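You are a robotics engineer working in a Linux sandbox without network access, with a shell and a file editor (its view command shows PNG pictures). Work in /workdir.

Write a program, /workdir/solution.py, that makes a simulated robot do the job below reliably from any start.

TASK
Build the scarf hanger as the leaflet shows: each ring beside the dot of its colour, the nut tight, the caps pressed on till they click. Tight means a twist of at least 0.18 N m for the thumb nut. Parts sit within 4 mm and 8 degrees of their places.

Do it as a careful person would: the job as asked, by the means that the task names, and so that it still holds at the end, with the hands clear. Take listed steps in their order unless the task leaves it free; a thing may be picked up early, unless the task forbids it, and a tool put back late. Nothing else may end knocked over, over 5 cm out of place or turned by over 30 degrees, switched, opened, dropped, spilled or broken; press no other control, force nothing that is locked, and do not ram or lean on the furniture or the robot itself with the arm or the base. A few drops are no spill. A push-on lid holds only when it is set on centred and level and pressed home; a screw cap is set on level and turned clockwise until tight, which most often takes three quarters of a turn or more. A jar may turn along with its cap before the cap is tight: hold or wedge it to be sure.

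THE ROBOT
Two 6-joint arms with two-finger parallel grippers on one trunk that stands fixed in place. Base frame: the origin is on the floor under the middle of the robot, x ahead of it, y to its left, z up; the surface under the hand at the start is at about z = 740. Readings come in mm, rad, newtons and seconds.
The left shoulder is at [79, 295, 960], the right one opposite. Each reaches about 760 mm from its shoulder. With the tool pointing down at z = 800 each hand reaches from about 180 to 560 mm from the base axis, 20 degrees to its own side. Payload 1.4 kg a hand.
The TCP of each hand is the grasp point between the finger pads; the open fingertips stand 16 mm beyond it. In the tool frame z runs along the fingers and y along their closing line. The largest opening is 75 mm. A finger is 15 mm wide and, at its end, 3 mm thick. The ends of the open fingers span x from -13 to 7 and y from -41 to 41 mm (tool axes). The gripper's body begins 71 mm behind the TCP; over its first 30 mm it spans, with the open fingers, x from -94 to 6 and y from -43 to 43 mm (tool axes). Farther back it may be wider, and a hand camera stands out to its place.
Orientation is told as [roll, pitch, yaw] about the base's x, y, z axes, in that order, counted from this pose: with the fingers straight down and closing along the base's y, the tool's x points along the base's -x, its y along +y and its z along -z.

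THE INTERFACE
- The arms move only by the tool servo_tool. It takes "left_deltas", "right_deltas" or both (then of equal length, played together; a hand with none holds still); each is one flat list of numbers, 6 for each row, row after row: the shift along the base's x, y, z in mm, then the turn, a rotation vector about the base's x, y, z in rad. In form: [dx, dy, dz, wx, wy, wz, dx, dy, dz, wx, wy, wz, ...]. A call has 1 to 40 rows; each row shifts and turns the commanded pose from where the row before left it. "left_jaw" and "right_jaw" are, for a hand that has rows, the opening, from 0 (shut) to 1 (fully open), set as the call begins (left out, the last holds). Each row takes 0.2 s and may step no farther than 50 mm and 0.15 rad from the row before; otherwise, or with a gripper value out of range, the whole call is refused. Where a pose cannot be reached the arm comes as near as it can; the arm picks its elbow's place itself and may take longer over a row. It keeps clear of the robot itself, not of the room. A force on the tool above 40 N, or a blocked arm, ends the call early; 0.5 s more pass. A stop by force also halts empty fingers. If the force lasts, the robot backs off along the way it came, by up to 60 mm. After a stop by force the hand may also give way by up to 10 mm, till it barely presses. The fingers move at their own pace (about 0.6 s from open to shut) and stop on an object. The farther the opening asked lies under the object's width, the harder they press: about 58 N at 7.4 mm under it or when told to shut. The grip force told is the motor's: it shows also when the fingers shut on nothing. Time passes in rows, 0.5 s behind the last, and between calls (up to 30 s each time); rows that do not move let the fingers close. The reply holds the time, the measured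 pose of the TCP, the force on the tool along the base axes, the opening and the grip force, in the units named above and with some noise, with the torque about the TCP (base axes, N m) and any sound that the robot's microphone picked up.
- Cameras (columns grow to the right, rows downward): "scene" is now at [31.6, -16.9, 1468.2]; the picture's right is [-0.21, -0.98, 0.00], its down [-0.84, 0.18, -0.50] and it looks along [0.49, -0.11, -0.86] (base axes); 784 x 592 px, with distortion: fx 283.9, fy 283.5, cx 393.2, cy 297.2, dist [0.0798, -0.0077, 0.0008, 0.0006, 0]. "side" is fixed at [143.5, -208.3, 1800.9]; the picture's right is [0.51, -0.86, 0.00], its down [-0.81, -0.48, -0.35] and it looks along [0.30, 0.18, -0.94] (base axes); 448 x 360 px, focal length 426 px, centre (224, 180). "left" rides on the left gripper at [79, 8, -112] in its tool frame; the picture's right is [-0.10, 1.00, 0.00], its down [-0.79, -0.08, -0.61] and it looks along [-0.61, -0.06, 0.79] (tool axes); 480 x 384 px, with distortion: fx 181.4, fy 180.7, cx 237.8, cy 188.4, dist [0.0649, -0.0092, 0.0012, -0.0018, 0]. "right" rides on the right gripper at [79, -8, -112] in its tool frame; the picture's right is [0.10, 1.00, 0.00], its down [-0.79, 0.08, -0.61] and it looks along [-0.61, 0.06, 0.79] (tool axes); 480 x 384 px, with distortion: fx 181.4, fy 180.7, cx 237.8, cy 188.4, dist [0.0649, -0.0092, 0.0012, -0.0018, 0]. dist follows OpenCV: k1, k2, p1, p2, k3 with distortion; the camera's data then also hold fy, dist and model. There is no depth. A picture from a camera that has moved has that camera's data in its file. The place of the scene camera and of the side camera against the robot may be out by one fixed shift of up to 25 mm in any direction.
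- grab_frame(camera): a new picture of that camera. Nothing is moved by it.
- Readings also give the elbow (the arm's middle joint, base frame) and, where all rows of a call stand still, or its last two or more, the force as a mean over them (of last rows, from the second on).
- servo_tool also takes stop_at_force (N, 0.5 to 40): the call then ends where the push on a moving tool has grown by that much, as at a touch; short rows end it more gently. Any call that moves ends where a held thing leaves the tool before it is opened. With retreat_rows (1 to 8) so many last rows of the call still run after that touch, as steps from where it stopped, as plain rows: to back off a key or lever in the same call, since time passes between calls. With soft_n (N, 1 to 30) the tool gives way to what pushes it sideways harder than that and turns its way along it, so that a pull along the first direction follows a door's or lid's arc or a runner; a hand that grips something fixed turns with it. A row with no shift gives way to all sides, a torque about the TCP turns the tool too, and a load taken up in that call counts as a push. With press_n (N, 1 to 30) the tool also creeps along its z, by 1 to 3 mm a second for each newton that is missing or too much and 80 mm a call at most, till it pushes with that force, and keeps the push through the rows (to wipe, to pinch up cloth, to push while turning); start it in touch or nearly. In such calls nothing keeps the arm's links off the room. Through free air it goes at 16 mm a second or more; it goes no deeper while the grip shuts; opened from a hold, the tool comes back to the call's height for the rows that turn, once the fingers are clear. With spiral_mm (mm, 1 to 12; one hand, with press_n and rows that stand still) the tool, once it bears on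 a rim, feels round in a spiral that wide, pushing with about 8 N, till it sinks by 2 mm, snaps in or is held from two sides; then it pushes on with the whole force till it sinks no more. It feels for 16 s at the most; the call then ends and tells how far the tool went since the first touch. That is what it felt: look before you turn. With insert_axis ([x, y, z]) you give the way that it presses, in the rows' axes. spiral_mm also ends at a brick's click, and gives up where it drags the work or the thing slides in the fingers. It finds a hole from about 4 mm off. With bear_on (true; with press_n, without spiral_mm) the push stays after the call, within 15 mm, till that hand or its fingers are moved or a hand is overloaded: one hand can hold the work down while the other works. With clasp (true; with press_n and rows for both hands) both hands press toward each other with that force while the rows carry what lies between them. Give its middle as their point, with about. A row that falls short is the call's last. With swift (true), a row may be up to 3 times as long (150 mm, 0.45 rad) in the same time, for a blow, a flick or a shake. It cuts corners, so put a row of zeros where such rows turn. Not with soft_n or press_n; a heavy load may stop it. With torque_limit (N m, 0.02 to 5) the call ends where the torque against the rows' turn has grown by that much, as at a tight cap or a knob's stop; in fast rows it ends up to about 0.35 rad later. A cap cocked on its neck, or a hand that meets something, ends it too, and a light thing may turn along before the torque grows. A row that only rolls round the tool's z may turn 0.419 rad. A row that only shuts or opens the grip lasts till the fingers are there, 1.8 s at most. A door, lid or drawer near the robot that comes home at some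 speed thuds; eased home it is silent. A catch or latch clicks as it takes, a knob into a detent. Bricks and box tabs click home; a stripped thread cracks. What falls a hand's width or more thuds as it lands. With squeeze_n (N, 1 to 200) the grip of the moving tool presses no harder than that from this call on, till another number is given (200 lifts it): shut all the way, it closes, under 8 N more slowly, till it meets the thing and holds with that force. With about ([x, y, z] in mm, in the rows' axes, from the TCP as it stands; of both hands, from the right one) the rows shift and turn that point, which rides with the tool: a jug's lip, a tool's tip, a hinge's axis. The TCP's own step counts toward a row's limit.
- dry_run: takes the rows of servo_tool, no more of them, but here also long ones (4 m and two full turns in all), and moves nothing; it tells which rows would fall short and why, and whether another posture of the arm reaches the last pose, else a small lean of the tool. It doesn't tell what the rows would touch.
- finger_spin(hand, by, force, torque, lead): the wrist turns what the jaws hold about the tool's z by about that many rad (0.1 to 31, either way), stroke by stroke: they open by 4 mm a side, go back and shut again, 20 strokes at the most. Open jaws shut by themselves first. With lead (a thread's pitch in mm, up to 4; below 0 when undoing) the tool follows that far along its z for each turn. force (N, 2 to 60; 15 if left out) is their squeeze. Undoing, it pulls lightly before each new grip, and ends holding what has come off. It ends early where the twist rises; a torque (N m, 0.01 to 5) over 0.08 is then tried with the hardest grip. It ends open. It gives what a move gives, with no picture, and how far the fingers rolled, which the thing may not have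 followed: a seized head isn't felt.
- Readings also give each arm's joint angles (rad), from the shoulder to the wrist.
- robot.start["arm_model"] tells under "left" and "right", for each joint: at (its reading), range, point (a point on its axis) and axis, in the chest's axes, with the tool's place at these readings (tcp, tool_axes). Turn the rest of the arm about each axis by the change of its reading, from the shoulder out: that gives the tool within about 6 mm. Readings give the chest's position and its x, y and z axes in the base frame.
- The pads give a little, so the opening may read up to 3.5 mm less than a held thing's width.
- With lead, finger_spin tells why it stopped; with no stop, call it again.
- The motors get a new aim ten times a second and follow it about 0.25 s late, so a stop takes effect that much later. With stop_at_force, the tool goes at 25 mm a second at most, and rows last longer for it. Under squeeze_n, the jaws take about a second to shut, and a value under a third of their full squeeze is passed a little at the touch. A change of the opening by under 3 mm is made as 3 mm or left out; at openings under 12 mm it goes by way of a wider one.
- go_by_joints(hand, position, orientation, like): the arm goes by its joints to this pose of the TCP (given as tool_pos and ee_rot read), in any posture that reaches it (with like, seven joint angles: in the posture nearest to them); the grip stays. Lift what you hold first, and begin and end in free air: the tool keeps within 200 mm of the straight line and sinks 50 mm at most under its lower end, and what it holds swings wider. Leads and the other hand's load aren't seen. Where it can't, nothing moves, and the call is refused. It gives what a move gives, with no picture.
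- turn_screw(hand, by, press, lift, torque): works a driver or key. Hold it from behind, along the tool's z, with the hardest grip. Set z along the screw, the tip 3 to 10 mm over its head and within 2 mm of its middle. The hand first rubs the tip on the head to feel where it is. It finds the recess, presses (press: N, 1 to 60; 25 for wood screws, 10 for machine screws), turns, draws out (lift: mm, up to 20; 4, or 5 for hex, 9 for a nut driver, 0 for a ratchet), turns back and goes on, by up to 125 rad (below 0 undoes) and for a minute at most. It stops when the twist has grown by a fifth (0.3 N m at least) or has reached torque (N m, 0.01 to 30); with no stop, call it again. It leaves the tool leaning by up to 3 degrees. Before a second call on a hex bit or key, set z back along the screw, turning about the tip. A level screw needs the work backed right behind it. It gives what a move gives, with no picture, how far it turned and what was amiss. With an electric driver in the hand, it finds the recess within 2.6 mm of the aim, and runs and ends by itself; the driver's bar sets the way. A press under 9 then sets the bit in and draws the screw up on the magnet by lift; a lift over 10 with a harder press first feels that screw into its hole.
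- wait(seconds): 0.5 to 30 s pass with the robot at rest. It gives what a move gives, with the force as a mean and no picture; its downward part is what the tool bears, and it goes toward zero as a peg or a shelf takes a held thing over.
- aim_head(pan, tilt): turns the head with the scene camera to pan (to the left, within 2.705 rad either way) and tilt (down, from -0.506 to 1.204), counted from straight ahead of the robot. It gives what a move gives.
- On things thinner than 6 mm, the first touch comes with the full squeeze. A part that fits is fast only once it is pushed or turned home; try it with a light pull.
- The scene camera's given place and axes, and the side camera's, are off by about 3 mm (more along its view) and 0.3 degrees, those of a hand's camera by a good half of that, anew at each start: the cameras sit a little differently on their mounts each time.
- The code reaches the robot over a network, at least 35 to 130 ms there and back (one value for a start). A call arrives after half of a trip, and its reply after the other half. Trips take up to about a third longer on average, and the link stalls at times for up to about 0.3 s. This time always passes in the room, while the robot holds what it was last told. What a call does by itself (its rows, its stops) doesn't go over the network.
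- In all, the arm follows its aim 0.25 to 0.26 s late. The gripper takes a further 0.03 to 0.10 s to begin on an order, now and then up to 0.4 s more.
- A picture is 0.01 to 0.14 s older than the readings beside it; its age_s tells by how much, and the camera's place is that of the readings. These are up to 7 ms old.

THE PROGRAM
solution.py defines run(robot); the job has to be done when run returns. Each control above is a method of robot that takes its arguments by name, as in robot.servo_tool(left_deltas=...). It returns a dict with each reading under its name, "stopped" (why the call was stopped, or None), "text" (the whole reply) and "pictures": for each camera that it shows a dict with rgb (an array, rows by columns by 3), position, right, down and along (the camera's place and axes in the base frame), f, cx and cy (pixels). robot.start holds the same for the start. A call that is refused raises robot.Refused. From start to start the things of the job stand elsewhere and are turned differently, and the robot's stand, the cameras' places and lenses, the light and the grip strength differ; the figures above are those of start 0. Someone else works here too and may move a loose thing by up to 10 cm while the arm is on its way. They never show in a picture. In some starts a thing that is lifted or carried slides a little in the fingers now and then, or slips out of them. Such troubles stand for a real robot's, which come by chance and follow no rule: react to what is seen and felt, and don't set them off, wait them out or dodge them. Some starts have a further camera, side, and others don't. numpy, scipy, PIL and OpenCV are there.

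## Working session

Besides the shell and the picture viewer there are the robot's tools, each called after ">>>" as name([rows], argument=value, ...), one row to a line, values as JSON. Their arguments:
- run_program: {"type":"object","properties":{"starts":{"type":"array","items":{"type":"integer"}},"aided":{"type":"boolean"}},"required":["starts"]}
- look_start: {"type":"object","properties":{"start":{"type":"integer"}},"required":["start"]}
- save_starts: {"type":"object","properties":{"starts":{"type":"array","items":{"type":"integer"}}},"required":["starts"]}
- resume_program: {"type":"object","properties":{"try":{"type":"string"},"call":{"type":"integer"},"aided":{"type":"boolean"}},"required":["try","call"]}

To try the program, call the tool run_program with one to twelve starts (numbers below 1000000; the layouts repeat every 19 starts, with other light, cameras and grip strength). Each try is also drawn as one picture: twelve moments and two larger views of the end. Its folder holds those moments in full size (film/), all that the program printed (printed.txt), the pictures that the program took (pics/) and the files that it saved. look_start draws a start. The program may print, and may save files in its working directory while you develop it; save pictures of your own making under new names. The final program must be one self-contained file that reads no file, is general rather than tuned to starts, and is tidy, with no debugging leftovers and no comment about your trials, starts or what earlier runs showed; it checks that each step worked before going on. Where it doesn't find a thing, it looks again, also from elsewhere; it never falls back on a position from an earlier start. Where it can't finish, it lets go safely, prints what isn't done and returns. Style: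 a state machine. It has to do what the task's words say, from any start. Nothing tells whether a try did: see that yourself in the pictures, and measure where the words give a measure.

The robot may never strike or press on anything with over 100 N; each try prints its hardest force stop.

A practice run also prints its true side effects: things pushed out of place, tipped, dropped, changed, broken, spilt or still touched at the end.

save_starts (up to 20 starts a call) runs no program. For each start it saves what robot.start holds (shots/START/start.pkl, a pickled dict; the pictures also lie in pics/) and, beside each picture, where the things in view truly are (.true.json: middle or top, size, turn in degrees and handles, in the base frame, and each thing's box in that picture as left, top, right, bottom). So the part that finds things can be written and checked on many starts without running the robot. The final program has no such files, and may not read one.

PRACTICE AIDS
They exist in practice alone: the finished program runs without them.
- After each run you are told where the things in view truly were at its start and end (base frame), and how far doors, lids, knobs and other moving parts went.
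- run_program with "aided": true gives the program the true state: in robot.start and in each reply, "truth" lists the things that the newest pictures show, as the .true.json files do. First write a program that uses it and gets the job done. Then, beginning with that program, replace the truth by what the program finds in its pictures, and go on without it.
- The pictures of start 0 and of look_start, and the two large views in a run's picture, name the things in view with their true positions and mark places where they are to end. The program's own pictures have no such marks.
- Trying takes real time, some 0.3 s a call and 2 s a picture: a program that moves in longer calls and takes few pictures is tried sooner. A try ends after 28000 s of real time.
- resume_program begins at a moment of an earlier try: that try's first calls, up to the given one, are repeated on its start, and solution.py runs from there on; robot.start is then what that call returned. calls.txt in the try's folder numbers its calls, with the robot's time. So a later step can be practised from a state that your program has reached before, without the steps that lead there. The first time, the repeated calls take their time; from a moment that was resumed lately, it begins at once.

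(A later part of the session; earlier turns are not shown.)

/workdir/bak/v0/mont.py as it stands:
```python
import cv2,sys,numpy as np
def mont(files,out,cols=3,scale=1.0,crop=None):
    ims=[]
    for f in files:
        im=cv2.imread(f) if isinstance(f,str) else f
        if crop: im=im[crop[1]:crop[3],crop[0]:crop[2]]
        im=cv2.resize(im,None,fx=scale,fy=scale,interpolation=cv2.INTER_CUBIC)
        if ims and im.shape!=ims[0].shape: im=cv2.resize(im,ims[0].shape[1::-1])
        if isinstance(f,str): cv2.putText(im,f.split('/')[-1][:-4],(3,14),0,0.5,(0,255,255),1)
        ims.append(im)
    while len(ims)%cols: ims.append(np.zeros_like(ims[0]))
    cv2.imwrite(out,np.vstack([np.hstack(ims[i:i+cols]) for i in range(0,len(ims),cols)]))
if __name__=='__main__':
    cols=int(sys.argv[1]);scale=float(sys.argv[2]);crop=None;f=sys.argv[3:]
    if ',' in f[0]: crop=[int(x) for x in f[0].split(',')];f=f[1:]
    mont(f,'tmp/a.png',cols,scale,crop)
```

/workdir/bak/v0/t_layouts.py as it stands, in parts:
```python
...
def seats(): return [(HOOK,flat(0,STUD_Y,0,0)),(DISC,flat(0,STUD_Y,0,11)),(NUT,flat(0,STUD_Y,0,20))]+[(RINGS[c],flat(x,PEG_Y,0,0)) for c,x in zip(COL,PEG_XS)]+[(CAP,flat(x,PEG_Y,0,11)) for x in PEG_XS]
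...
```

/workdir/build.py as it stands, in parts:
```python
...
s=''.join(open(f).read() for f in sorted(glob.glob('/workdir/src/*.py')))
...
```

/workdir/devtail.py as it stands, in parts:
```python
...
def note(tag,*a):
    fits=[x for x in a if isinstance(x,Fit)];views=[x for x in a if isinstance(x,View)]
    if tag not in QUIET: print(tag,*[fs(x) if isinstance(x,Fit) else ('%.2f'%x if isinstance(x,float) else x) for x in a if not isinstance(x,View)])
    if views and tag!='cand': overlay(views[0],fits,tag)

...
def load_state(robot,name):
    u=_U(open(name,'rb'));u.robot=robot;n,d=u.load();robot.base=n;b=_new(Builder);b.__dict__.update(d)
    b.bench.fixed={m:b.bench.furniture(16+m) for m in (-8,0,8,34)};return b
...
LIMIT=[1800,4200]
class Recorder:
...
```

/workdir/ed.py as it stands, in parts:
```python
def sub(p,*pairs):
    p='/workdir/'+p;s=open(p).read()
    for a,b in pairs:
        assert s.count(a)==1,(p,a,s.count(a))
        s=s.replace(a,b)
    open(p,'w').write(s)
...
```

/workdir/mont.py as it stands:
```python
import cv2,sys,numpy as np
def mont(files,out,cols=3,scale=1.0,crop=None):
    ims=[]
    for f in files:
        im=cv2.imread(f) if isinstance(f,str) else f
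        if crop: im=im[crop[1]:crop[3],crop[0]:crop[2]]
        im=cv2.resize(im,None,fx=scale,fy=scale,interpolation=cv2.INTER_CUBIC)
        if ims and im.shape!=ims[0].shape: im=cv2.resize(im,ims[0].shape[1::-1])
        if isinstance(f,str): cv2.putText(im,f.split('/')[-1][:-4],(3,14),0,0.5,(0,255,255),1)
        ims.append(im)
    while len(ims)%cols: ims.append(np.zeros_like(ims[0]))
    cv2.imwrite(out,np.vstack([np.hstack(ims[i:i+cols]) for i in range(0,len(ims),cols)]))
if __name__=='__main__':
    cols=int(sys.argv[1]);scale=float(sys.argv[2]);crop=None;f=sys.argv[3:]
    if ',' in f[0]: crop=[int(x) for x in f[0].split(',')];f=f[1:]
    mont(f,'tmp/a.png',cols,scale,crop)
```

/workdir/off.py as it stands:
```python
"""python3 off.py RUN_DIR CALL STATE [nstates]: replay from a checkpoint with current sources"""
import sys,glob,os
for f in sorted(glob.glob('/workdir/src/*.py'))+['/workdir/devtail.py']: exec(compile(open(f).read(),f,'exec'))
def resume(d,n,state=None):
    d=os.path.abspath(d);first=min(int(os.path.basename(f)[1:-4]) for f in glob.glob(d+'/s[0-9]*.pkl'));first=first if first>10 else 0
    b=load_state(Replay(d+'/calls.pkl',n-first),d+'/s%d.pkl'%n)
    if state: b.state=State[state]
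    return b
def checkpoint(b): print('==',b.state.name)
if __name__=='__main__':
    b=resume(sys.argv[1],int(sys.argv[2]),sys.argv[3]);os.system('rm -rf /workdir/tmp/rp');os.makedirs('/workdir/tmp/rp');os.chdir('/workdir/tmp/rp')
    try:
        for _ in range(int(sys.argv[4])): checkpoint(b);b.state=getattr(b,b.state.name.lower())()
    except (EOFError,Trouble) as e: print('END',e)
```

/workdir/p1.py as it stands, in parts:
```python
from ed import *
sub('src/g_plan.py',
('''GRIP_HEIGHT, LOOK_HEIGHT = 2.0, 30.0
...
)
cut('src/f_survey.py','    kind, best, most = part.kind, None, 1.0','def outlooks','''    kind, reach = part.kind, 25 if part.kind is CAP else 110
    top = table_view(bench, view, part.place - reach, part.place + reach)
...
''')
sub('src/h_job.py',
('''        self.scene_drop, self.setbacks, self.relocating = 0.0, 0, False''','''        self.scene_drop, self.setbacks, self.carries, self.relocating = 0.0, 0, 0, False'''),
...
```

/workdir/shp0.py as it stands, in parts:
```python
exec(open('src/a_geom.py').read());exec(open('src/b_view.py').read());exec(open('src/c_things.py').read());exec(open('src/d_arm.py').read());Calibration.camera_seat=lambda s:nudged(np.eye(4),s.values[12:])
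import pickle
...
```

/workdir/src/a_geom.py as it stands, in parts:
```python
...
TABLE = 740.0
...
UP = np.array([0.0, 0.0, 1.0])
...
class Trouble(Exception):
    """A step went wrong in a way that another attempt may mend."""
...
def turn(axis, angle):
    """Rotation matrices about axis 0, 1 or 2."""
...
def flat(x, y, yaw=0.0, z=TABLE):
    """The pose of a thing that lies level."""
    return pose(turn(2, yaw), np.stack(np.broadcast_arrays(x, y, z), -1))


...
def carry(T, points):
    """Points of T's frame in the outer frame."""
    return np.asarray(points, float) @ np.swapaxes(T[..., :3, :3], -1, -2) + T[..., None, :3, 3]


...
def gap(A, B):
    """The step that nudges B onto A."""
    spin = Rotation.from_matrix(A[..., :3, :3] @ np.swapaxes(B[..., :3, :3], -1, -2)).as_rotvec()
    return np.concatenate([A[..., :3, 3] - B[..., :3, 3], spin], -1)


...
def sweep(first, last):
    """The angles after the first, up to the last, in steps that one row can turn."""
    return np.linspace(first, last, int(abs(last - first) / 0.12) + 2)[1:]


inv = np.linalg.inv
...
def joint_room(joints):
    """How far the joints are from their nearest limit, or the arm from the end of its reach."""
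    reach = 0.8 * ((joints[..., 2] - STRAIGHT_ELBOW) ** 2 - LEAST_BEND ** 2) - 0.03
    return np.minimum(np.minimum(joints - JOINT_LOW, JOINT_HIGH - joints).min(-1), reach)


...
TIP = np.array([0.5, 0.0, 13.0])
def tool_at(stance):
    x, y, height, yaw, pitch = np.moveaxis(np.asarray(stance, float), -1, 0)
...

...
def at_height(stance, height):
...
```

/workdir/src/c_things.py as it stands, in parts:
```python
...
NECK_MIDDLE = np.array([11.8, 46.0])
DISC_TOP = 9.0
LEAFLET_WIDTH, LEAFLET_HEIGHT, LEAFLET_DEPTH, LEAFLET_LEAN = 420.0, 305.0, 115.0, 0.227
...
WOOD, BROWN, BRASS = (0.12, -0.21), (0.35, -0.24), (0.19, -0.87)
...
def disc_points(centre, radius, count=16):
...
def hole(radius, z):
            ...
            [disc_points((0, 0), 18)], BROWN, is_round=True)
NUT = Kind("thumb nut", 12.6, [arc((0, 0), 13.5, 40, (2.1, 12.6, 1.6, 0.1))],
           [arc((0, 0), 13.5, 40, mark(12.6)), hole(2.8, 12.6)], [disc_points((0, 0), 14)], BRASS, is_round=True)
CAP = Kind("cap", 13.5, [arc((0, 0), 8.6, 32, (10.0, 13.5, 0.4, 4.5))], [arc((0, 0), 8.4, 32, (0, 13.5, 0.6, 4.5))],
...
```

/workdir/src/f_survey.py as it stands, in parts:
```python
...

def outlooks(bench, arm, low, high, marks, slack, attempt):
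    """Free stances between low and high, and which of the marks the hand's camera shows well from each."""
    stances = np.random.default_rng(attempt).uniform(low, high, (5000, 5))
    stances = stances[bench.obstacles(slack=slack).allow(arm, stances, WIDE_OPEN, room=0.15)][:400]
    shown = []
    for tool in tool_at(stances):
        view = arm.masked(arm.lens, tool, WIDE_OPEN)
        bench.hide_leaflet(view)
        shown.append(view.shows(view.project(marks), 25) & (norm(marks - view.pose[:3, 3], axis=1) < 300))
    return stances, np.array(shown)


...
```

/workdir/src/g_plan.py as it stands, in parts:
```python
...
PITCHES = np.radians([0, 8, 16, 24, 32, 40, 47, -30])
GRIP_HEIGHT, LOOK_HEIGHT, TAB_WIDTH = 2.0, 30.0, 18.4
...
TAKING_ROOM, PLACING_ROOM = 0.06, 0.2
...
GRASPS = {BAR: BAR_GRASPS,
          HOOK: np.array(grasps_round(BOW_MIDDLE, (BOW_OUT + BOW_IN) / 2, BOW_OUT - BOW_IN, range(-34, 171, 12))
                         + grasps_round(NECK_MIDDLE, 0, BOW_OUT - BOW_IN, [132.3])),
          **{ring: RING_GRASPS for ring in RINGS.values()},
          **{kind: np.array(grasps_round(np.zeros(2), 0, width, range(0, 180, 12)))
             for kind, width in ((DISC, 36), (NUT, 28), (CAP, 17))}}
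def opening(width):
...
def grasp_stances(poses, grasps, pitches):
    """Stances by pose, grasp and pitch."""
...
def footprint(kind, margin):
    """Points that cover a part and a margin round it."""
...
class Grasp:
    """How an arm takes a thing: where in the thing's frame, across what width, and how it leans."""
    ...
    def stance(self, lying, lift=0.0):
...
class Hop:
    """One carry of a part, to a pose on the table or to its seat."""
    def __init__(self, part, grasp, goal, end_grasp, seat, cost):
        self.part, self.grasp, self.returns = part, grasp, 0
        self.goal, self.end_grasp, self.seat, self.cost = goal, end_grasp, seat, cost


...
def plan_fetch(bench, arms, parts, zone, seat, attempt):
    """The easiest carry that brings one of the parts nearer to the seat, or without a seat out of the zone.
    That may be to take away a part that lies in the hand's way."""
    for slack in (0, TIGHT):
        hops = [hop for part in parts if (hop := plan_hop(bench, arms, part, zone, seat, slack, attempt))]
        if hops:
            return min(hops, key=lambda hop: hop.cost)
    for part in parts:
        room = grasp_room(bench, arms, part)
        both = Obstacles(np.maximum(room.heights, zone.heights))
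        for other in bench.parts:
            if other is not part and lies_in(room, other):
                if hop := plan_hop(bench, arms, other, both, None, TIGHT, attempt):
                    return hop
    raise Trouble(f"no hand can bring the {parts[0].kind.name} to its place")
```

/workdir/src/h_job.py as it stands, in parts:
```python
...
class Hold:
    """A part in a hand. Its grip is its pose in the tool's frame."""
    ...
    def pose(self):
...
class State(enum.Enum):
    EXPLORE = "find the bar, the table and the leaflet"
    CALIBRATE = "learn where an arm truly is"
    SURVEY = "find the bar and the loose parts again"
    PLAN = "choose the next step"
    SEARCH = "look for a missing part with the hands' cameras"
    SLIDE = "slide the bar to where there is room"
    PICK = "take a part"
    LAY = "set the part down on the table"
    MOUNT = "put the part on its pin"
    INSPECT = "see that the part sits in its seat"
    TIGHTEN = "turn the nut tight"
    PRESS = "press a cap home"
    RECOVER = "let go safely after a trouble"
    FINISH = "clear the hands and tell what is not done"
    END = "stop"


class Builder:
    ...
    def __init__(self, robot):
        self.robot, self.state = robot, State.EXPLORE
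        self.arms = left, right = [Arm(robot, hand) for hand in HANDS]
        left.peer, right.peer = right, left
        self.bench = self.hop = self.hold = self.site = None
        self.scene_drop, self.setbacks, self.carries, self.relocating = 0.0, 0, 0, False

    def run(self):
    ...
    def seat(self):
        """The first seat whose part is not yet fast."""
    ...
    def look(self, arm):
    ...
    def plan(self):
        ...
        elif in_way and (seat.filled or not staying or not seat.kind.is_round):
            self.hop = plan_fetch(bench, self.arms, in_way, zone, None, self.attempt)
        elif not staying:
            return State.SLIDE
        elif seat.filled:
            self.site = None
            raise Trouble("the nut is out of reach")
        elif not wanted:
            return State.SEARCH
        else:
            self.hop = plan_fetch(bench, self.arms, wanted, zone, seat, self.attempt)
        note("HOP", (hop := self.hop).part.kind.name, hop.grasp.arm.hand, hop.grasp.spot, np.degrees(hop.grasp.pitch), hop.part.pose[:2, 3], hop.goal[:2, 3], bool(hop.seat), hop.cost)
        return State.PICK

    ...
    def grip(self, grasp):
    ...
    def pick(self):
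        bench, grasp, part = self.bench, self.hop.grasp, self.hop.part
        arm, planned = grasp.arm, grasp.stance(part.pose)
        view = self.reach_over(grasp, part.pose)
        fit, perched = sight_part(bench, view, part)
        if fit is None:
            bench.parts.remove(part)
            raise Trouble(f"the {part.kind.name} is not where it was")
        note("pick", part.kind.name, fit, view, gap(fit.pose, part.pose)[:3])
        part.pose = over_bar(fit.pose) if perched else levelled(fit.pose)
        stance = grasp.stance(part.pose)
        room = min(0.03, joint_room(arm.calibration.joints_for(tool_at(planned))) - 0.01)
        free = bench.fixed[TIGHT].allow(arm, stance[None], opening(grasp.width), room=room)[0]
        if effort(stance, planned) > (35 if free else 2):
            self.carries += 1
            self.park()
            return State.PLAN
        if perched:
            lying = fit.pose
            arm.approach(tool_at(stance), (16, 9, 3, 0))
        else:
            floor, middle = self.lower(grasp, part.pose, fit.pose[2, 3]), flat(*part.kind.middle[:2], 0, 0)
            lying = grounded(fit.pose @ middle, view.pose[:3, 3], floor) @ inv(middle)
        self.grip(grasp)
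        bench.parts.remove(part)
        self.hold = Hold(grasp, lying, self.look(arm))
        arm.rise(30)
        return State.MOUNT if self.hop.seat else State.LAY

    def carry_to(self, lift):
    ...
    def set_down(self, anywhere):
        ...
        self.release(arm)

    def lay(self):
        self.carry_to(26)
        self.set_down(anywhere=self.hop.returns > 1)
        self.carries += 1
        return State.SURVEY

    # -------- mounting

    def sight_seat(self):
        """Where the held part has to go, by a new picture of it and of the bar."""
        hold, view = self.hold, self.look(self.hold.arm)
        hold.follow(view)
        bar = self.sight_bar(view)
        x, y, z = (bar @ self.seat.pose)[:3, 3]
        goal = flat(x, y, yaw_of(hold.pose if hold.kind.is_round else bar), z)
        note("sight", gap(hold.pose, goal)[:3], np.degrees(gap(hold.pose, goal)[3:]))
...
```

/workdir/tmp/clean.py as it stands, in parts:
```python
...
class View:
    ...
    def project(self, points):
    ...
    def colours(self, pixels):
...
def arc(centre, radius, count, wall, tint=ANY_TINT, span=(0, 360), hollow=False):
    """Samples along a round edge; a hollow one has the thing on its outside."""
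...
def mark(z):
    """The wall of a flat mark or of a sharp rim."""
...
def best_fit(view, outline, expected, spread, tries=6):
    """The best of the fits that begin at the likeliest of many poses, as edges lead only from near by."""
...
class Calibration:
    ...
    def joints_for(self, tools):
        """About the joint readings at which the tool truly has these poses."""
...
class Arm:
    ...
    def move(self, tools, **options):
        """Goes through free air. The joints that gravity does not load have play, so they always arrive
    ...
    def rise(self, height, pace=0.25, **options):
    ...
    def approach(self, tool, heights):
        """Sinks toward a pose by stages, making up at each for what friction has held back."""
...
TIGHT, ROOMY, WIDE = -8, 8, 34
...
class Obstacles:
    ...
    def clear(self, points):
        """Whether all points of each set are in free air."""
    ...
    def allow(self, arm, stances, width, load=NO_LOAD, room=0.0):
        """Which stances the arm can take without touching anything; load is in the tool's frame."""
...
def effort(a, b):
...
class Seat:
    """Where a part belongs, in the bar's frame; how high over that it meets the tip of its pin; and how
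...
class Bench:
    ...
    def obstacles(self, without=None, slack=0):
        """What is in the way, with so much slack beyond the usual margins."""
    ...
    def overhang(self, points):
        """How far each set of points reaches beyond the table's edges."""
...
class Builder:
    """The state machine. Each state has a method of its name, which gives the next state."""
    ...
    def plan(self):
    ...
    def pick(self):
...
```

```bash
cd /workdir; cat ed.py; cat > p_ed.py <<'E'
from ed import *
sub('src/f_survey.py',('''def outlooks(bench''','''def shows_hub(view, T):
    """Whether the nut at a pose lies upside down: its hole then shows well above the face within its rim."""
    x, y = np.meshgrid(np.arange(-7, 7.1, 0.5), np.arange(-7, 7.1, 0.5))
    face = np.c_[x.ravel(), y.ravel(), np.full(x.size, NUT.height)]
    darkest = face[np.argsort(view.colours(view.project(carry(T, face))).sum(1))[:40], :2].mean(0)
    sight = NUT.height * UP - carry(inv(T), [view.pose[:3, 3]])[0]
    slant = sight[:2] / -sight[2]
    note("hub", darkest @ slant / (slant @ slant + 0.05))
    return darkest @ slant / (slant @ slant + 0.05) > 1.7


def outlooks(bench'''))
sub('src/g_plan.py',('''        self.part, self.grasp, self.returns = part, grasp, 0
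''','''        self.part, self.grasp, self.returns, self.turning = part, grasp, 0, False
'''),('''    raise Trouble(f"no hand can bring the {parts[0].kind.name} to its place")''','''    raise Trouble(f"no hand can bring the {parts[0].kind.name} to its place")


TURNING_PITCHES = np.linspace(PITCHES.max(), -0.6, 5)


def turning_room(arms, poses, obstacles):
    """The joint room, by arm, pose and grasp, of a hand that leans through all turning pitches over the nut."""
    stances = grasp_stances(poses, GRASPS[NUT], TURNING_PITCHES)
    stances = np.concatenate([stances, at_height(stances, LOOK_HEIGHT)], -2)
    rooms = np.array([joint_room(arm.calibration.joints_for(tool_at(stances))).min(-1) for arm in arms])
    for arm, room in zip(arms, rooms):
        room[room > 0] *= obstacles.allow(arm, stances[room > 0], opening(GRASPS[NUT][0, 3])).all(-1)
    return rooms


def plan_turning(bench, arms, part, zone, attempt):
    """The carry that turns the nut over where it lies; or, without room for that, one toward a better spot."""
    rooms = turning_room(arms, part.pose[None], bench.obstacles(part))[:, 0]
    if rooms.max() > TAKING_ROOM:
        k, index = np.unravel_index(rooms.argmax(), rooms.shape)
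        grasp = Grasp(arms[k], NUT, index, PITCHES.argmax())
        hop = Hop(part, grasp, part.pose, grasp, None, 0)
        hop.turning = True
        return hop
    roomy, spots = bench.obstacles(part, ROOMY), flat(*bench.bare[attempt::11, :2].T, 0)
    points = carry(spots, footprint(NUT, 20)) + UP
    spots = spots[roomy.clear(points) & (bench.overhang(points) < -10)]
    spot = spots[turning_room(arms, spots, roomy).clip(0, 0.15).sum((0, 2)).argmax()]
    hop = plan_fetch(bench, arms, [part], zone, Seat(NUT, *(inv(bench.bar) @ spot)[:3, 3], 0), attempt)
    hop.seat = None
    return hop'''))
sub('src/h_job.py',('''    MOUNT = "put''','''    TURN_OVER = "turn the nut right way up"
    MOUNT = "put'''),
('''        self.scene_drop, self.setbacks, self.carries, self.relocating = 0.0, 0, 0, False
''','''        self.scene_drop, self.setbacks, self.carries = 0.0, 0, 0
        self.relocating = self.nut_upside_down = False
'''),
('''            return State.SEARCH
        else:
''','''            return State.SEARCH
        elif seat.kind is NUT and self.nut_upside_down:
            self.hop = plan_turning(bench, self.arms, wanted[0], zone, self.attempt)
        else:
'''),
('''        if effort(stance, planned) > (35 if free else 2):
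''','''        upset = part.kind is NUT and not self.nut_upside_down and shows_hub(view, fit.pose)
        self.nut_upside_down |= upset
        if upset or effort(stance, planned) > (35 if free else 2):
'''),
('''        return State.MOUNT if self.hop.seat else State.LAY
''','''        return State.MOUNT if self.hop.seat else State.TURN_OVER if self.hop.turning else State.LAY
'''),
('''    # -------- mounting
''','''    def tip_back(self):
        """Gives the held nut nearly a quarter turn by leaning the hand back, and sets it down."""
        hold, arm = self.hold, self.hold.arm
        arm.move(tool_at([(*arm.stance[:2], LOOK_HEIGHT, arm.stance[3], pitch)
                          for pitch in sweep(*TURNING_PITCHES[[0, -1]])]), pace=0.5, rest=2)
        if hold.lost:
            raise Trouble("the nut has slipped out of the fingers")
        self.set_down(anywhere=True)

    def turn_over(self):
        """Stands the nut on its rim, takes it anew and lays it down on its hub."""
        grasp, arm, middle = self.hop.grasp, self.hop.grasp.arm, (0, 0, NUT_RIM_MIDDLE)
        self.nut_upside_down, self.carries = False, self.carries + 1
        self.tip_back()
        x, y, _, yaw, pitch = arm.stance
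        arm.move(tool_at([(x, y, LOOK_HEIGHT + 8, yaw, pitch) for pitch in sweep(pitch, grasp.pitch)]),
                 width=opening(grasp.width), rest=2)
        view = self.look(arm)
        standing = flat(x, y, yaw, TABLE + NUT_RADIUS) @ pose(turn(1, -np.pi / 2), (NUT_RIM_MIDDLE, 0, 0))
        fit = best_fit(view, NUT.outline, standing, np.array([4, 4, 2, 0.03, 0.03, 0.05]))
        note("standing", fit, view, gap(fit.pose, standing))
        if fit.share < 0.4:
            raise Trouble("the nut does not stand on its rim")
        leaning = tool_at((x, y, 0, yaw, grasp.pitch))[:3, :3]
        arm.approach(pose(leaning, carry(fit.pose, [middle])[0] - leaning @ (TIP - (1.5, 0, 4))), (16, 9, 3, 0))
        self.grip(grasp)
        self.bench.parts.pop()
        self.hold = Hold(grasp, fit.pose, self.look(arm))
        arm.rise(20)
        self.tip_back()
        return State.SURVEY

    # -------- mounting
'''))
sub('src/c_things.py',('DISC_TOP = 9.0','DISC_TOP, NUT_RADIUS, NUT_RIM_MIDDLE = 9.0, 13.5, 8.0'),
('''[arc((0, 0), 13.5, 40, (2.1, 12.6, 1.6, 0.1))],
           [arc((0, 0), 13.5, 40, mark(12.6)), hole(2.8, 12.6)], [disc_points((0, 0), 14)], BRASS, is_round=True)''','''[arc((0, 0), NUT_RADIUS, 40, (2.1, 12.6, 1.6, 0.1))],
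           [arc((0, 0), NUT_RADIUS, 40, mark(12.6)), hole(2.8, 12.6)], [disc_points((0, 0), 14)], BRASS, is_round=True)'''))
E
python3 p_ed.py; sed -n 1,60p src/a_geom.py | grep -n "def flat" -A8; cat xa.py xc.py build.py; sed -i 's/b=_new(Builder);b.__dict__.update(d)/b=_new(Builder);b.nut_upside_down=False;b.__dict__.update(d);b.hop and b.hop.__dict__.setdefault("turning",False)/' devtail.py; ls runs/039_start162/s*.pkl | tr '\n' ' '
```

```text
def sub(p,*pairs):
    p='/workdir/'+p;s=open(p).read()
    for a,b in pairs:
        assert s.count(a)==1,(p,a,s.count(a))
        s=s.replace(a,b)
    open(p,'w').write(s)
def cut(p,a,b,new):
    p='/workdir/'+p;s=open(p).read();assert s.count(a)==1,(a,s.count(a));i=s.index(a);j=s.index(b,i+1) if b else len(s)
    open(p,'w').write(s[:i]+new+s[j:])
54:def flat(x, y, yaw=0.0, z=TABLE):
55-    """The pose of a thing that lies level."""
56-    return pose(turn(2, yaw), np.stack(np.broadcast_arrays(x, y, z), -1))
57-
58-
59-def yaw_of(T):
60-    return np.arctan2(T[..., 1, 0], T[..., 0, 0])
def run(robot):
    try: Builder(Recorder(robot)).run()
    except Exception: traceback.print_exc(file=__import__('sys').stdout)
    print('-'*2000)
_mount=Builder.mount;_done=set()
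def _mount2(self):
    i=self.bench.seats.index(self.seat);b=self.bench
    rng=np.random.default_rng(int(abs(self.robot.start['left_tool_pos'][0])*10)+i)
    kinds=((2,),(1,),(2,),(1,))[int(abs(self.robot.start['left_tool_pos'][0])*10)%4]
    if i in kinds and i not in _done:
        _done.add(i);hold=self.hold;arm=hold.arm
        for k in range(200):
            p=carry(b.bar,[[rng.uniform(-190,190),rng.uniform(-75 if i>3 else -40,35),0]])[0]
            st=self.hop.end_grasp.stance(self.hop.goal,46)
            st[:2]+=p[:2]-Part(hold.kind,self.hop.goal).place
            if b.obstacles().allow(arm,st[None],arm.width,hold.load(),room=.15)[0] and is_perched(b,Part(hold.kind,flat(*p[:2])@flat(*-hold.kind.middle[:2],0,0))): break
        self.travel(arm,st,load=hold.load());arm.servo(width=arm.width+14,rest=4);arm.servo(width=0,rest=4)
        r=self.robot.grab_frame(camera='scene');self.hold=None
        print('DROPPED',hold.kind.name,carry(inv(b.bar),[p])[0],[(t['centre'],t.get('tilt')) for t in r.get('truth',[]) if t['name'].split()[-1]==hold.kind.name.split()[-1] and norm(np.array(t['centre'][:2])-p[:2])<70])
        raise Trouble('dropped')
    if i>max(kinds): return State.FINISH
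    return _mount(self)
Builder.mount=_mount2
import sys,glob
s=''.join(open(f).read() for f in sorted(glob.glob('/workdir/src/*.py')))
s+=open('/workdir/devtail.py').read()
for f in sys.argv[1:]: s+=open(f).read()
open('/workdir/solution.py','w').write(s);compile(s,'solution.py','exec')
runs/039_start162/s129.pkl runs/039_start162/s130.pkl runs/039_start162/s133.pkl runs/039_start162/s147.pkl runs/039_start162/s164.pkl runs/039_start162/s165.pkl runs/039_start162/s168.pkl runs/039_start162/s184.pkl runs/039_start162/s187.pkl runs/039_start162/s188.pkl runs/039_start162/s196.pkl runs/039_start162/s198.pkl runs/039_start162/s212.pkl runs/039_start162/s213.pkl runs/039_start162/s215.pkl runs/039_start162/s22.pkl runs/039_start162/s229.pkl runs/039_start162/s303.pkl runs/039_start162/s304.pkl runs/039_start162/s306.pkl runs/039_start162/s39.pkl runs/039_start162/s4.pkl runs/039_start162/s449.pkl runs/039_start162/s452.pkl runs/039_start162/s5.pkl runs/039_start162/s55.pkl runs/039_start162/s57.pkl runs/039_start162/s595.pkl runs/039_start162/s598.pkl runs/039_start162/s71.pkl runs/039_start162/s742.pkl runs/039_start162/s744.pkl runs/039_start162/s77.pkl runs/039_start162/s79.pkl runs/039_start162/s92.pkl 
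```

```bash
cd /workdir; cat > t76.py <<'E'
from off import *
import off,os
os.chdir('tmp')
b=resume('/workdir/runs/039_start162',215,'PICK')
b.park=lambda:None
print(b.pick(),b.nut_upside_down)
t=time.time();print(b.plan(),time.time()-t)
b.bench.parts[0].pose=b.hop.goal
print(b.bench.parts[0].kind.name)
t=time.time();print(b.plan(),b.hop.turning,time.time()-t)
E
python3 t76.py
cat > xe.py <<'E'
_plan=Builder.plan
def _plan2(self):
    return State.FINISH if self.bench.seats[2].done else _plan(self)
Builder.plan=_plan2
def run(robot):
    try:
        b=load_state(Recorder(robot),'/workdir/runs/039_start162/s215.pkl');b.run()
    except Exception: traceback.print_exc(file=__import__('sys').stdout)
E
python3 build.py xe.py; cat x7.py | head -20
```

```text
pick thumb nut n61/0.59 p[538.77 283.01 735.2 ] r[0.07 0.04 0.  ] sw-0.11 [ 1.96  2.1  -4.8 ]
hub 3.86
State.PLAN True
HOP thumb nut left [ 0.    0.    1.78 28.  ] 0.00 [538.77 283.01] [358.47 360.93] False 1.24
State.PICK 0.15758585929870605
thumb nut
HOP thumb nut left [ 0.    0.    2.62 28.  ] 47.00 [358.47 360.93] [358.47 360.93] False 0
State.PICK True 0.0344235897064209
def wiggle(a,R=4,turns=3,n=30):
    u=np.arange(1,n+1)/n;c=a.command
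    P=np.c_[R*u**.6*np.cos(2*np.pi*turns*u),R*u**.6*np.sin(2*np.pi*turns*u),np.zeros((n,4))]
    a.servo(list(nudged(c,P))+[c],rest=2)
def trial(b,seat,entry,methods,offs):
    hold=b.hold;a=hold.arm;hold.check=lambda v:None;QUIET.add('sight')
    for m in methods:
      for r,ang in offs:
        goal=b.sight(seat);h=lambda:gap(hold.pose,goal)[:3]
        a.move([raised(nudged(goal,[r*np.cos(ang),r*np.sin(ang),0,0,0,0])@inv(hold.grip),entry+5)]);goal=b.sight(seat);b0=b.bench.bar
        a.rise(entry-6-h()[2],pace=.08,rest=3);h0=h();f0=F(a);t0=a.reply['time'];txt=''
        if h0[2]>entry-2:
            if m=='own': wiggle(a)
            else:
                a.servo(rest=3,press_n=6,spiral_mm=4,insert_axis=[0,0,-1]);a.command=a.reading;txt=str(a.reply['stopped'])+' '+a.reply['text'].split('head pan')[1].split('\n',1)[-1][:200].replace('\n','; ')
        h1=h();f1=F(a);t=a.reply['time']-t0;b.sight(seat);g=gap(b.bench.bar,b0)
        print(m,'land',h0,'F%.1f'%f0[2],'->',h1,'F%.1f'%f1[2],'bar',g[:2],'%.1f'%np.degrees(g[5]),'%.0fs'%t,txt)
        a.rise(entry+8-h()[2])
def run(robot):
    robot=Recorder(robot);b=load_state(robot,'/workdir/runs/014_start4/s%d.pkl'%N);seat=b.bench.seats[1]
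```

>>> resume_program(try="runs/039_start162", call=215)

```text
start 162: the program ran to its end; ended at 881 s after 193 calls; force stops 0; side effects: none; picture: runs/040_start162/film.png
truly, at the start (base frame, mm): hanger bar middle [334.0, -24.0, 755.0], turned -81.0 degrees; hanger ring middle [511.0, -405.0, 746.0], turned -94.0 degrees; hanger ring middle [568.0, -303.0, 746.0], turned 114.0 degrees; hanger ring middle [342.0, -285.0, 746.0], turned -88.0 degrees; hanger ring middle [339.0, -429.0, 746.0], turned -15.0 degrees; hanger ring middle [455.0, -314.0, 746.0], turned -87.0 degrees; hanger hook middle [573.0, 327.0, 746.0], turned 125.0 degrees; clamp disc middle [470.0, 417.0, 744.0], turned -49.0 degrees; thumb nut middle [536.0, 237.0, 746.0], turned 165.0 degrees; ring cap middle [339.0, 266.0, 747.0], turned -72.0 degrees; ring cap middle [355.0, 221.0, 747.0], turned 98.0 degrees; ring cap middle [321.0, 308.0, 747.0], turned -54.0 degrees; ring cap middle [409.0, 384.0, 747.0], turned -38.0 degrees; ring cap middle [466.0, 353.0, 747.0], turned -103.0 degrees; lip balm middle [240.0, -625.0, 772.0], turned -90.0 degrees; perfume roller middle [80.0, -625.0, 774.0], turned -90.0 degrees
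truly, at the end (base frame, mm): hanger bar middle [297.0, -21.0, 756.0], turned -95.0 degrees; hanger ring middle [511.0, -405.0, 746.0], turned -94.0 degrees; hanger ring middle [568.0, -303.0, 746.0], turned 114.0 degrees; hanger ring middle [342.0, -285.0, 746.0], turned -88.0 degrees; hanger ring middle [339.0, -429.0, 746.0], turned -15.0 degrees; hanger ring middle [455.0, -314.0, 746.0], turned -87.0 degrees; hanger hook middle [357.0, -26.0, 746.0], turned -93.0 degrees; clamp disc middle [314.0, -23.0, 756.0], turned -66.0 degrees; thumb nut middle [314.0, -23.0, 766.0], turned -144.0 degrees; ring cap middle [339.0, 266.0, 747.0], turned -72.0 degrees; ring cap middle [355.0, 221.0, 747.0], turned 98.0 degrees; ring cap middle [321.0, 308.0, 747.0], turned -54.0 degrees; ring cap middle [409.0, 384.0, 747.0], turned -38.0 degrees; ring cap middle [466.0, 353.0, 747.0], turned -103.0 degrees; red tape gun middle [174.0, 584.0, 769.0], turned 10.0 degrees; lip balm middle [240.0, -625.0, 772.0], turned -90.0 degrees
.04  0.97  2.11] [-1.38  0.6  -1.42] 26.50
stroke [328.18 -28.86  25.34  -1.09  -0.01] 0.08 0.00 [287.69 152.76   5.32  -1.56   0.7 ]
take [0.18 1.72 3.06] [ 0.26  0.49 -1.31] 27.00
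stroke [328.57 -30.19  25.41  -1.09  -0.  ] 0.02 0.00 [287.59 152.76   5.32  -1.56   0.7 ]
take [-2.18  0.89  3.72] [ 0.16  0.7  -0.71] 27.40
stroke [328.13 -29.98  24.72  -1.09   0.  ] 0.05 0.00 [287.69 152.76   5.42  -1.56   0.7 ]
take [-2.19  1.28  2.26] [-1.01 -0.25 -2.5 ] 27.10
stroke [328.74 -29.4   25.89  -1.1   -0.  ] 0.01 0.00 [287.78 152.77   5.4   -1.56   0.7 ]
take [-0.5   0.73  2.54] [-0.16 -0.22 -0.29] 26.20
stroke [328.2  -28.45  24.95  -1.09  -0.01] 0.03 0.00 [287.79 152.76   5.42  -1.56   0.7 ]
take [-0.92  1.61  1.45] [ 0.03  0.65 -0.25] 26.50
stroke [328.16 -30.08  24.48  -1.09  -0.  ] 0.03 0.00 [287.78 152.78   5.49  -1.56   0.7 ]
take [-1.38  1.21  2.35] [-1.04  1.17 -0.96] 27.00
stroke [327.73 -29.98  25.78  -1.08  -0.01] 0.11 0.00 [288.1  152.78   5.53  -1.56   0.7 ]
take [-1.88  0.46  1.87] [-1.69  0.3  -1.34] 27.40
  TEXT 386 stopped in row 6 (right hand): the torque grew by the amount asked; the commanded pose is now the measured one
stroke [327.56 -30.04  26.74   2.23  -0.  ] -0.03 0.12 [288.38 152.58   5.72  -1.56   0.7 ]
take [-0.66 -1.05  2.14] [-0.27  0.57 -0.42] 26.60
twist [328.28 -32.36  26.1    2.65   0.  ] 0.07 [289.17 152.3    6.01  -1.56   0.7 ]
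twist [327.24 -31.77  26.33   2.59   0.  ] 0.14 [290.89 151.71   6.3   -1.56   0.7 ]
twist [326.49 -31.07  26.16   2.52   0.  ] 0.14 [292.8  151.54   6.42  -1.56   0.71]
twist [326.36 -30.9   26.19   2.45   0.  ] 0.20 [293.3  151.25   6.55  -1.56   0.71]
twist [325.8  -30.1   26.18   2.39   0.01] 0.30 [295.31 150.78   7.1   -1.56   0.71]
twist [324.53 -29.33  26.19   2.33   0.01] 0.30 [297.72 150.33   7.73  -1.56   0.71]
twist [322.82 -29.9   26.13   2.26   0.01] 0.33 [299.12 150.04   7.95  -1.56   0.71]
twist [322.26 -29.73  25.97   2.19   0.01] 0.42 [300.44 149.97   8.28  -1.56   0.71]
stroke [322.26 -29.73  25.97   2.19   0.01] 0.45 0.42 [300.44 149.97   8.28  -1.56   0.71]
SEATED thumb nut n72/0.69 p[317.81 -27.16 760.79] r[  0.22  -0.14 -95.26] sw0.07 [-0.1  -0.17  0.09  0.01 -0.    0.  ]
== 404 SURVEY 862s real 494
survey n205/0.76 p[300.88 -26.51 739.5 ] r[  0.2    0.01 -95.29] sw-0.11 ['pi', 'or', 'gr', 'bl', 'pu', 'ca', 'ca', 'ca', 'ca', 'ca']
== 408 PLAN 881s real 503
== 408 FINISH 881s real 503
Not done: pink ring, orange ring, green ring, blue ring, purple ring, cap, cap, cap, cap, cap.
```

```bash
cd /workdir; grep -v "^take\|^stroke\|^twist\|^sight\|^slid" runs/040_start162/printed.txt | head -60 | cut -c1-170; ls runs/040_start162 | grep "^o0[012]" | tr '\n' ' '
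```

```text
== 215 PICK 419s real 200
pick thumb nut n57/0.55 p[538.77 282.72 736.16] r[0.05 0.02 0.  ] sw-0.16 [ 1.97  1.81 -3.84]
hub 3.53
== 218 PLAN 436s real 209
HOP thumb nut left [ 0.    0.    1.78 28.  ] 0.00 [538.77 282.72] [358.47 360.93] False 1.24
== 218 PICK 436s real 209
pick thumb nut n46/0.44 p[538.86 282.49 736.81] r[0.08 0.01 0.  ] sw-0.19 [ 0.08 -0.23 -3.19]
low [-0.84 -0.78] 2.16 -2.30
shut -0.13 25.10
grip n27/0.44 p[ 165.47 -584.05  737.65] r[  -0.01    0.   -101.88] sw-0.47 [ 0.36  0.15 -0.06] 25.10
== 230 LAY 456s real 221
== 236 SURVEY 470s real 229
survey n186/0.69 p[311.86 -31.19 739.72] r[  0.11  -0.01 -89.16] sw-0.10 ['th', 'pi', 'or', 'gr', 'bl', 'pu', 'ca', 'ca', 'ca', 'ca', 'ca']
== 238 PLAN 475s real 233
HOP thumb nut left [ 0.    0.   -0.73 28.  ] 47.00 [357.51 361.58] [357.51 361.58] False 0
== 238 PICK 475s real 233
pick thumb nut n58/0.56 p[357.02 365.27 736.13] r[-0.1  -0.06  0.  ] sw-0.04 [-0.49  3.69 -3.87]
low [-1.89 -2.34] 2.74 0.50
shut 3.18 24.80
grip n32/0.50 p[  8.14 507.95 740.33] r[-0.03  0.04 42.21] sw0.11 [-1.89  0.24 -0.2 ] 24.80
== 251 TURN_OVER 496s real 244
standing n64/0.62 p[357.73 359.93 753.28] r[ -0.03 -89.01 -42.09] sw-0.30 [-2.06  1.31 -0.22  0.01  0.01  0.  ]
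shut 4.23 25.10
grip n24/0.40 p[ 19.9  507.72 753.18] r[ -0.05 -89.03   0.3 ] sw-0.10 [-1.86  0.47 -0.1 ] 25.10
== 272 SURVEY 537s real 269
survey n193/0.71 p[311.87 -31.13 739.72] r[  0.14  -0.01 -89.15] sw-0.11 ['th', 'pi', 'or', 'gr', 'bl', 'pu', 'ca', 'ca', 'ca', 'ca', 'ca']
== 274 PLAN 543s real 274
HOP thumb nut left [ 0.    0.    0.52 28.  ] 0.00 [354.93 357.04] [329.37 -30.86] True 0.84
== 274 PICK 543s real 274
pick thumb nut n83/0.80 p[353.77 358.66 740.18] r[ 0.04 -0.   -0.  ] sw-0.09 [-1.16  1.62  0.18]
hub -0.03
low [-0.88 -1.43] 1.76 -0.34
shut 2.50 26.60
grip n45/0.73 p[485.68 135.1  739.78] r[  0.01  -0.04 -29.77] sw-0.12 [0.27 0.01 0.12] 26.60
== 287 MOUNT 563s real 284
grip n35/0.54 p[ 289.74 -166.26  782.24] r[  0.13  -0.73 -29.77] sw0.00 [-0.05 -0.19  0.  ] 26.60
grip n50/0.77 p[ 286.57 -165.51  776.92] r[  0.17  -0.32 -29.77] sw-0.14 [0.03 0.04 0.03] 26.60
grip n40/0.65 p[ 285.4  -165.1   775.92] r[  0.27  -0.24 -29.77] sw-0.07 [-0.02 -0.15  0.02] 26.60
grip n51/0.80 p[ 285.27 -165.84  773.7 ] r[  0.43  -0.33 -29.77] sw-0.16 [0.04 0.12 0.03] 26.60
grip n45/0.71 p[ 285.18 -166.6   772.71] r[  0.33  -0.35 -29.77] sw-0.12 [0.02 0.01 0.02] 26.60
grip n47/0.75 p[ 285.71 -167.31  765.61] r[  0.32  -0.15 -29.77] sw-0.06 [ 0.02 -0.07  0.03] 26.60
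SUNK 0 4.38 [0.18 0.03] 1.03 [0. 0.]
DEPTH 4.38 [0.18 0.03] 1.03
== 303 INSPECT 582s real 301
SEATED thumb nut n78/0.75 p[328.98 -31.18 766.19] r[ -0.57   0.58 -89.17] sw-0.06 [-0.12 -0.36  6.8  -0.01  0.01 -0.  ]
== 304 SURVEY 582s real 302
survey n174/0.64 p[312.07 -31.65 740.05] r[  0.13   0.01 -89.25] sw-0.10 ['pi', 'or', 'gr', 'bl', 'pu', 'ca', 'ca', 'ca', 'ca', 'ca']
== 306 PLAN 591s real 308
== 306 TIGHTEN 591s real 308
low [-3.1  -1.06] 2.91 1.58
  TEXT 386 stopped in row 6 (right hand): the torque grew by the amount asked; the commanded pose is now the measured one
SEATED thumb nut n72/0.69 p[317.81 -27.16 760.79] r[  0.22  -0.14 -95.26] sw0.07 [-0.1  -0.17  0.09  0.01 -0.    0.  ]
== 404 SURVEY 862s real 494
survey n205/0.76 p[300.88 -26.51 739.5 ] r[  0.2    0.01 -95.29] sw-0.11 ['pi', 'or', 'gr', 'bl', 'pu', 'ca', 'ca', 'ca', 'ca', 'ca']
== 408 PLAN 881s real 503
== 408 FINISH 881s real 503
Not done: pink ring, orange ring, green ring, blue ring, purple ring, cap, cap, cap, cap, cap.
o001_pick.jpg o002_pick.jpg o003_grip.jpg o004_bar.jpg o005_survey.jpg o006_pick.jpg o007_grip.jpg o008_standing.jpg o009_grip.jpg o010_bar.jpg o011_survey.jpg o012_pick.jpg o013_grip.jpg o014_grip.jpg o015_bar.jpg o016_grip.jpg o017_bar.jpg o018_grip.jpg o019_bar.jpg o020_grip.jpg o021_bar.jpg o022_grip.jpg o023_bar.jpg o024_grip.jpg o025_bar.jpg o026_bar.jpg o027_SEATED.jpg o028_bar.jpg o029_survey.jpg 
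```

```bash
cd /workdir; d=runs/040_start162; python3 mont.py 2 0.9 200,100,760,520 $d/o006_pick.jpg $d/o008_standing.jpg $d/o009_grip.jpg $d/o012_pick.jpg
cat > xe.py <<'E'
_plan=Builder.plan;_turn=Builder.turn_over;_n=[0,False]
def _plan2(self):
    if not _n[1] and all(a.calibration.done for a in self.arms):
        _n[1]=True;s=self.bench.seats;s[:3]=[s[2],s[0],s[1]];self.nut_upside_down=True
    return _plan(self)
def _turn2(self):
    r=_turn(self);_n[0]+=1;print('TURNED',_n[0]);return r
Builder.plan=_plan2;Builder.turn_over=_turn2
def _mount2(self):
    print('WOULD MOUNT after',_n[0],'turnings');return State.FINISH
Builder.mount=_mount2
LIMIT[:]=[420,900]
E
python3 build.py xa.py xe.py
```

```text
(no output)
```

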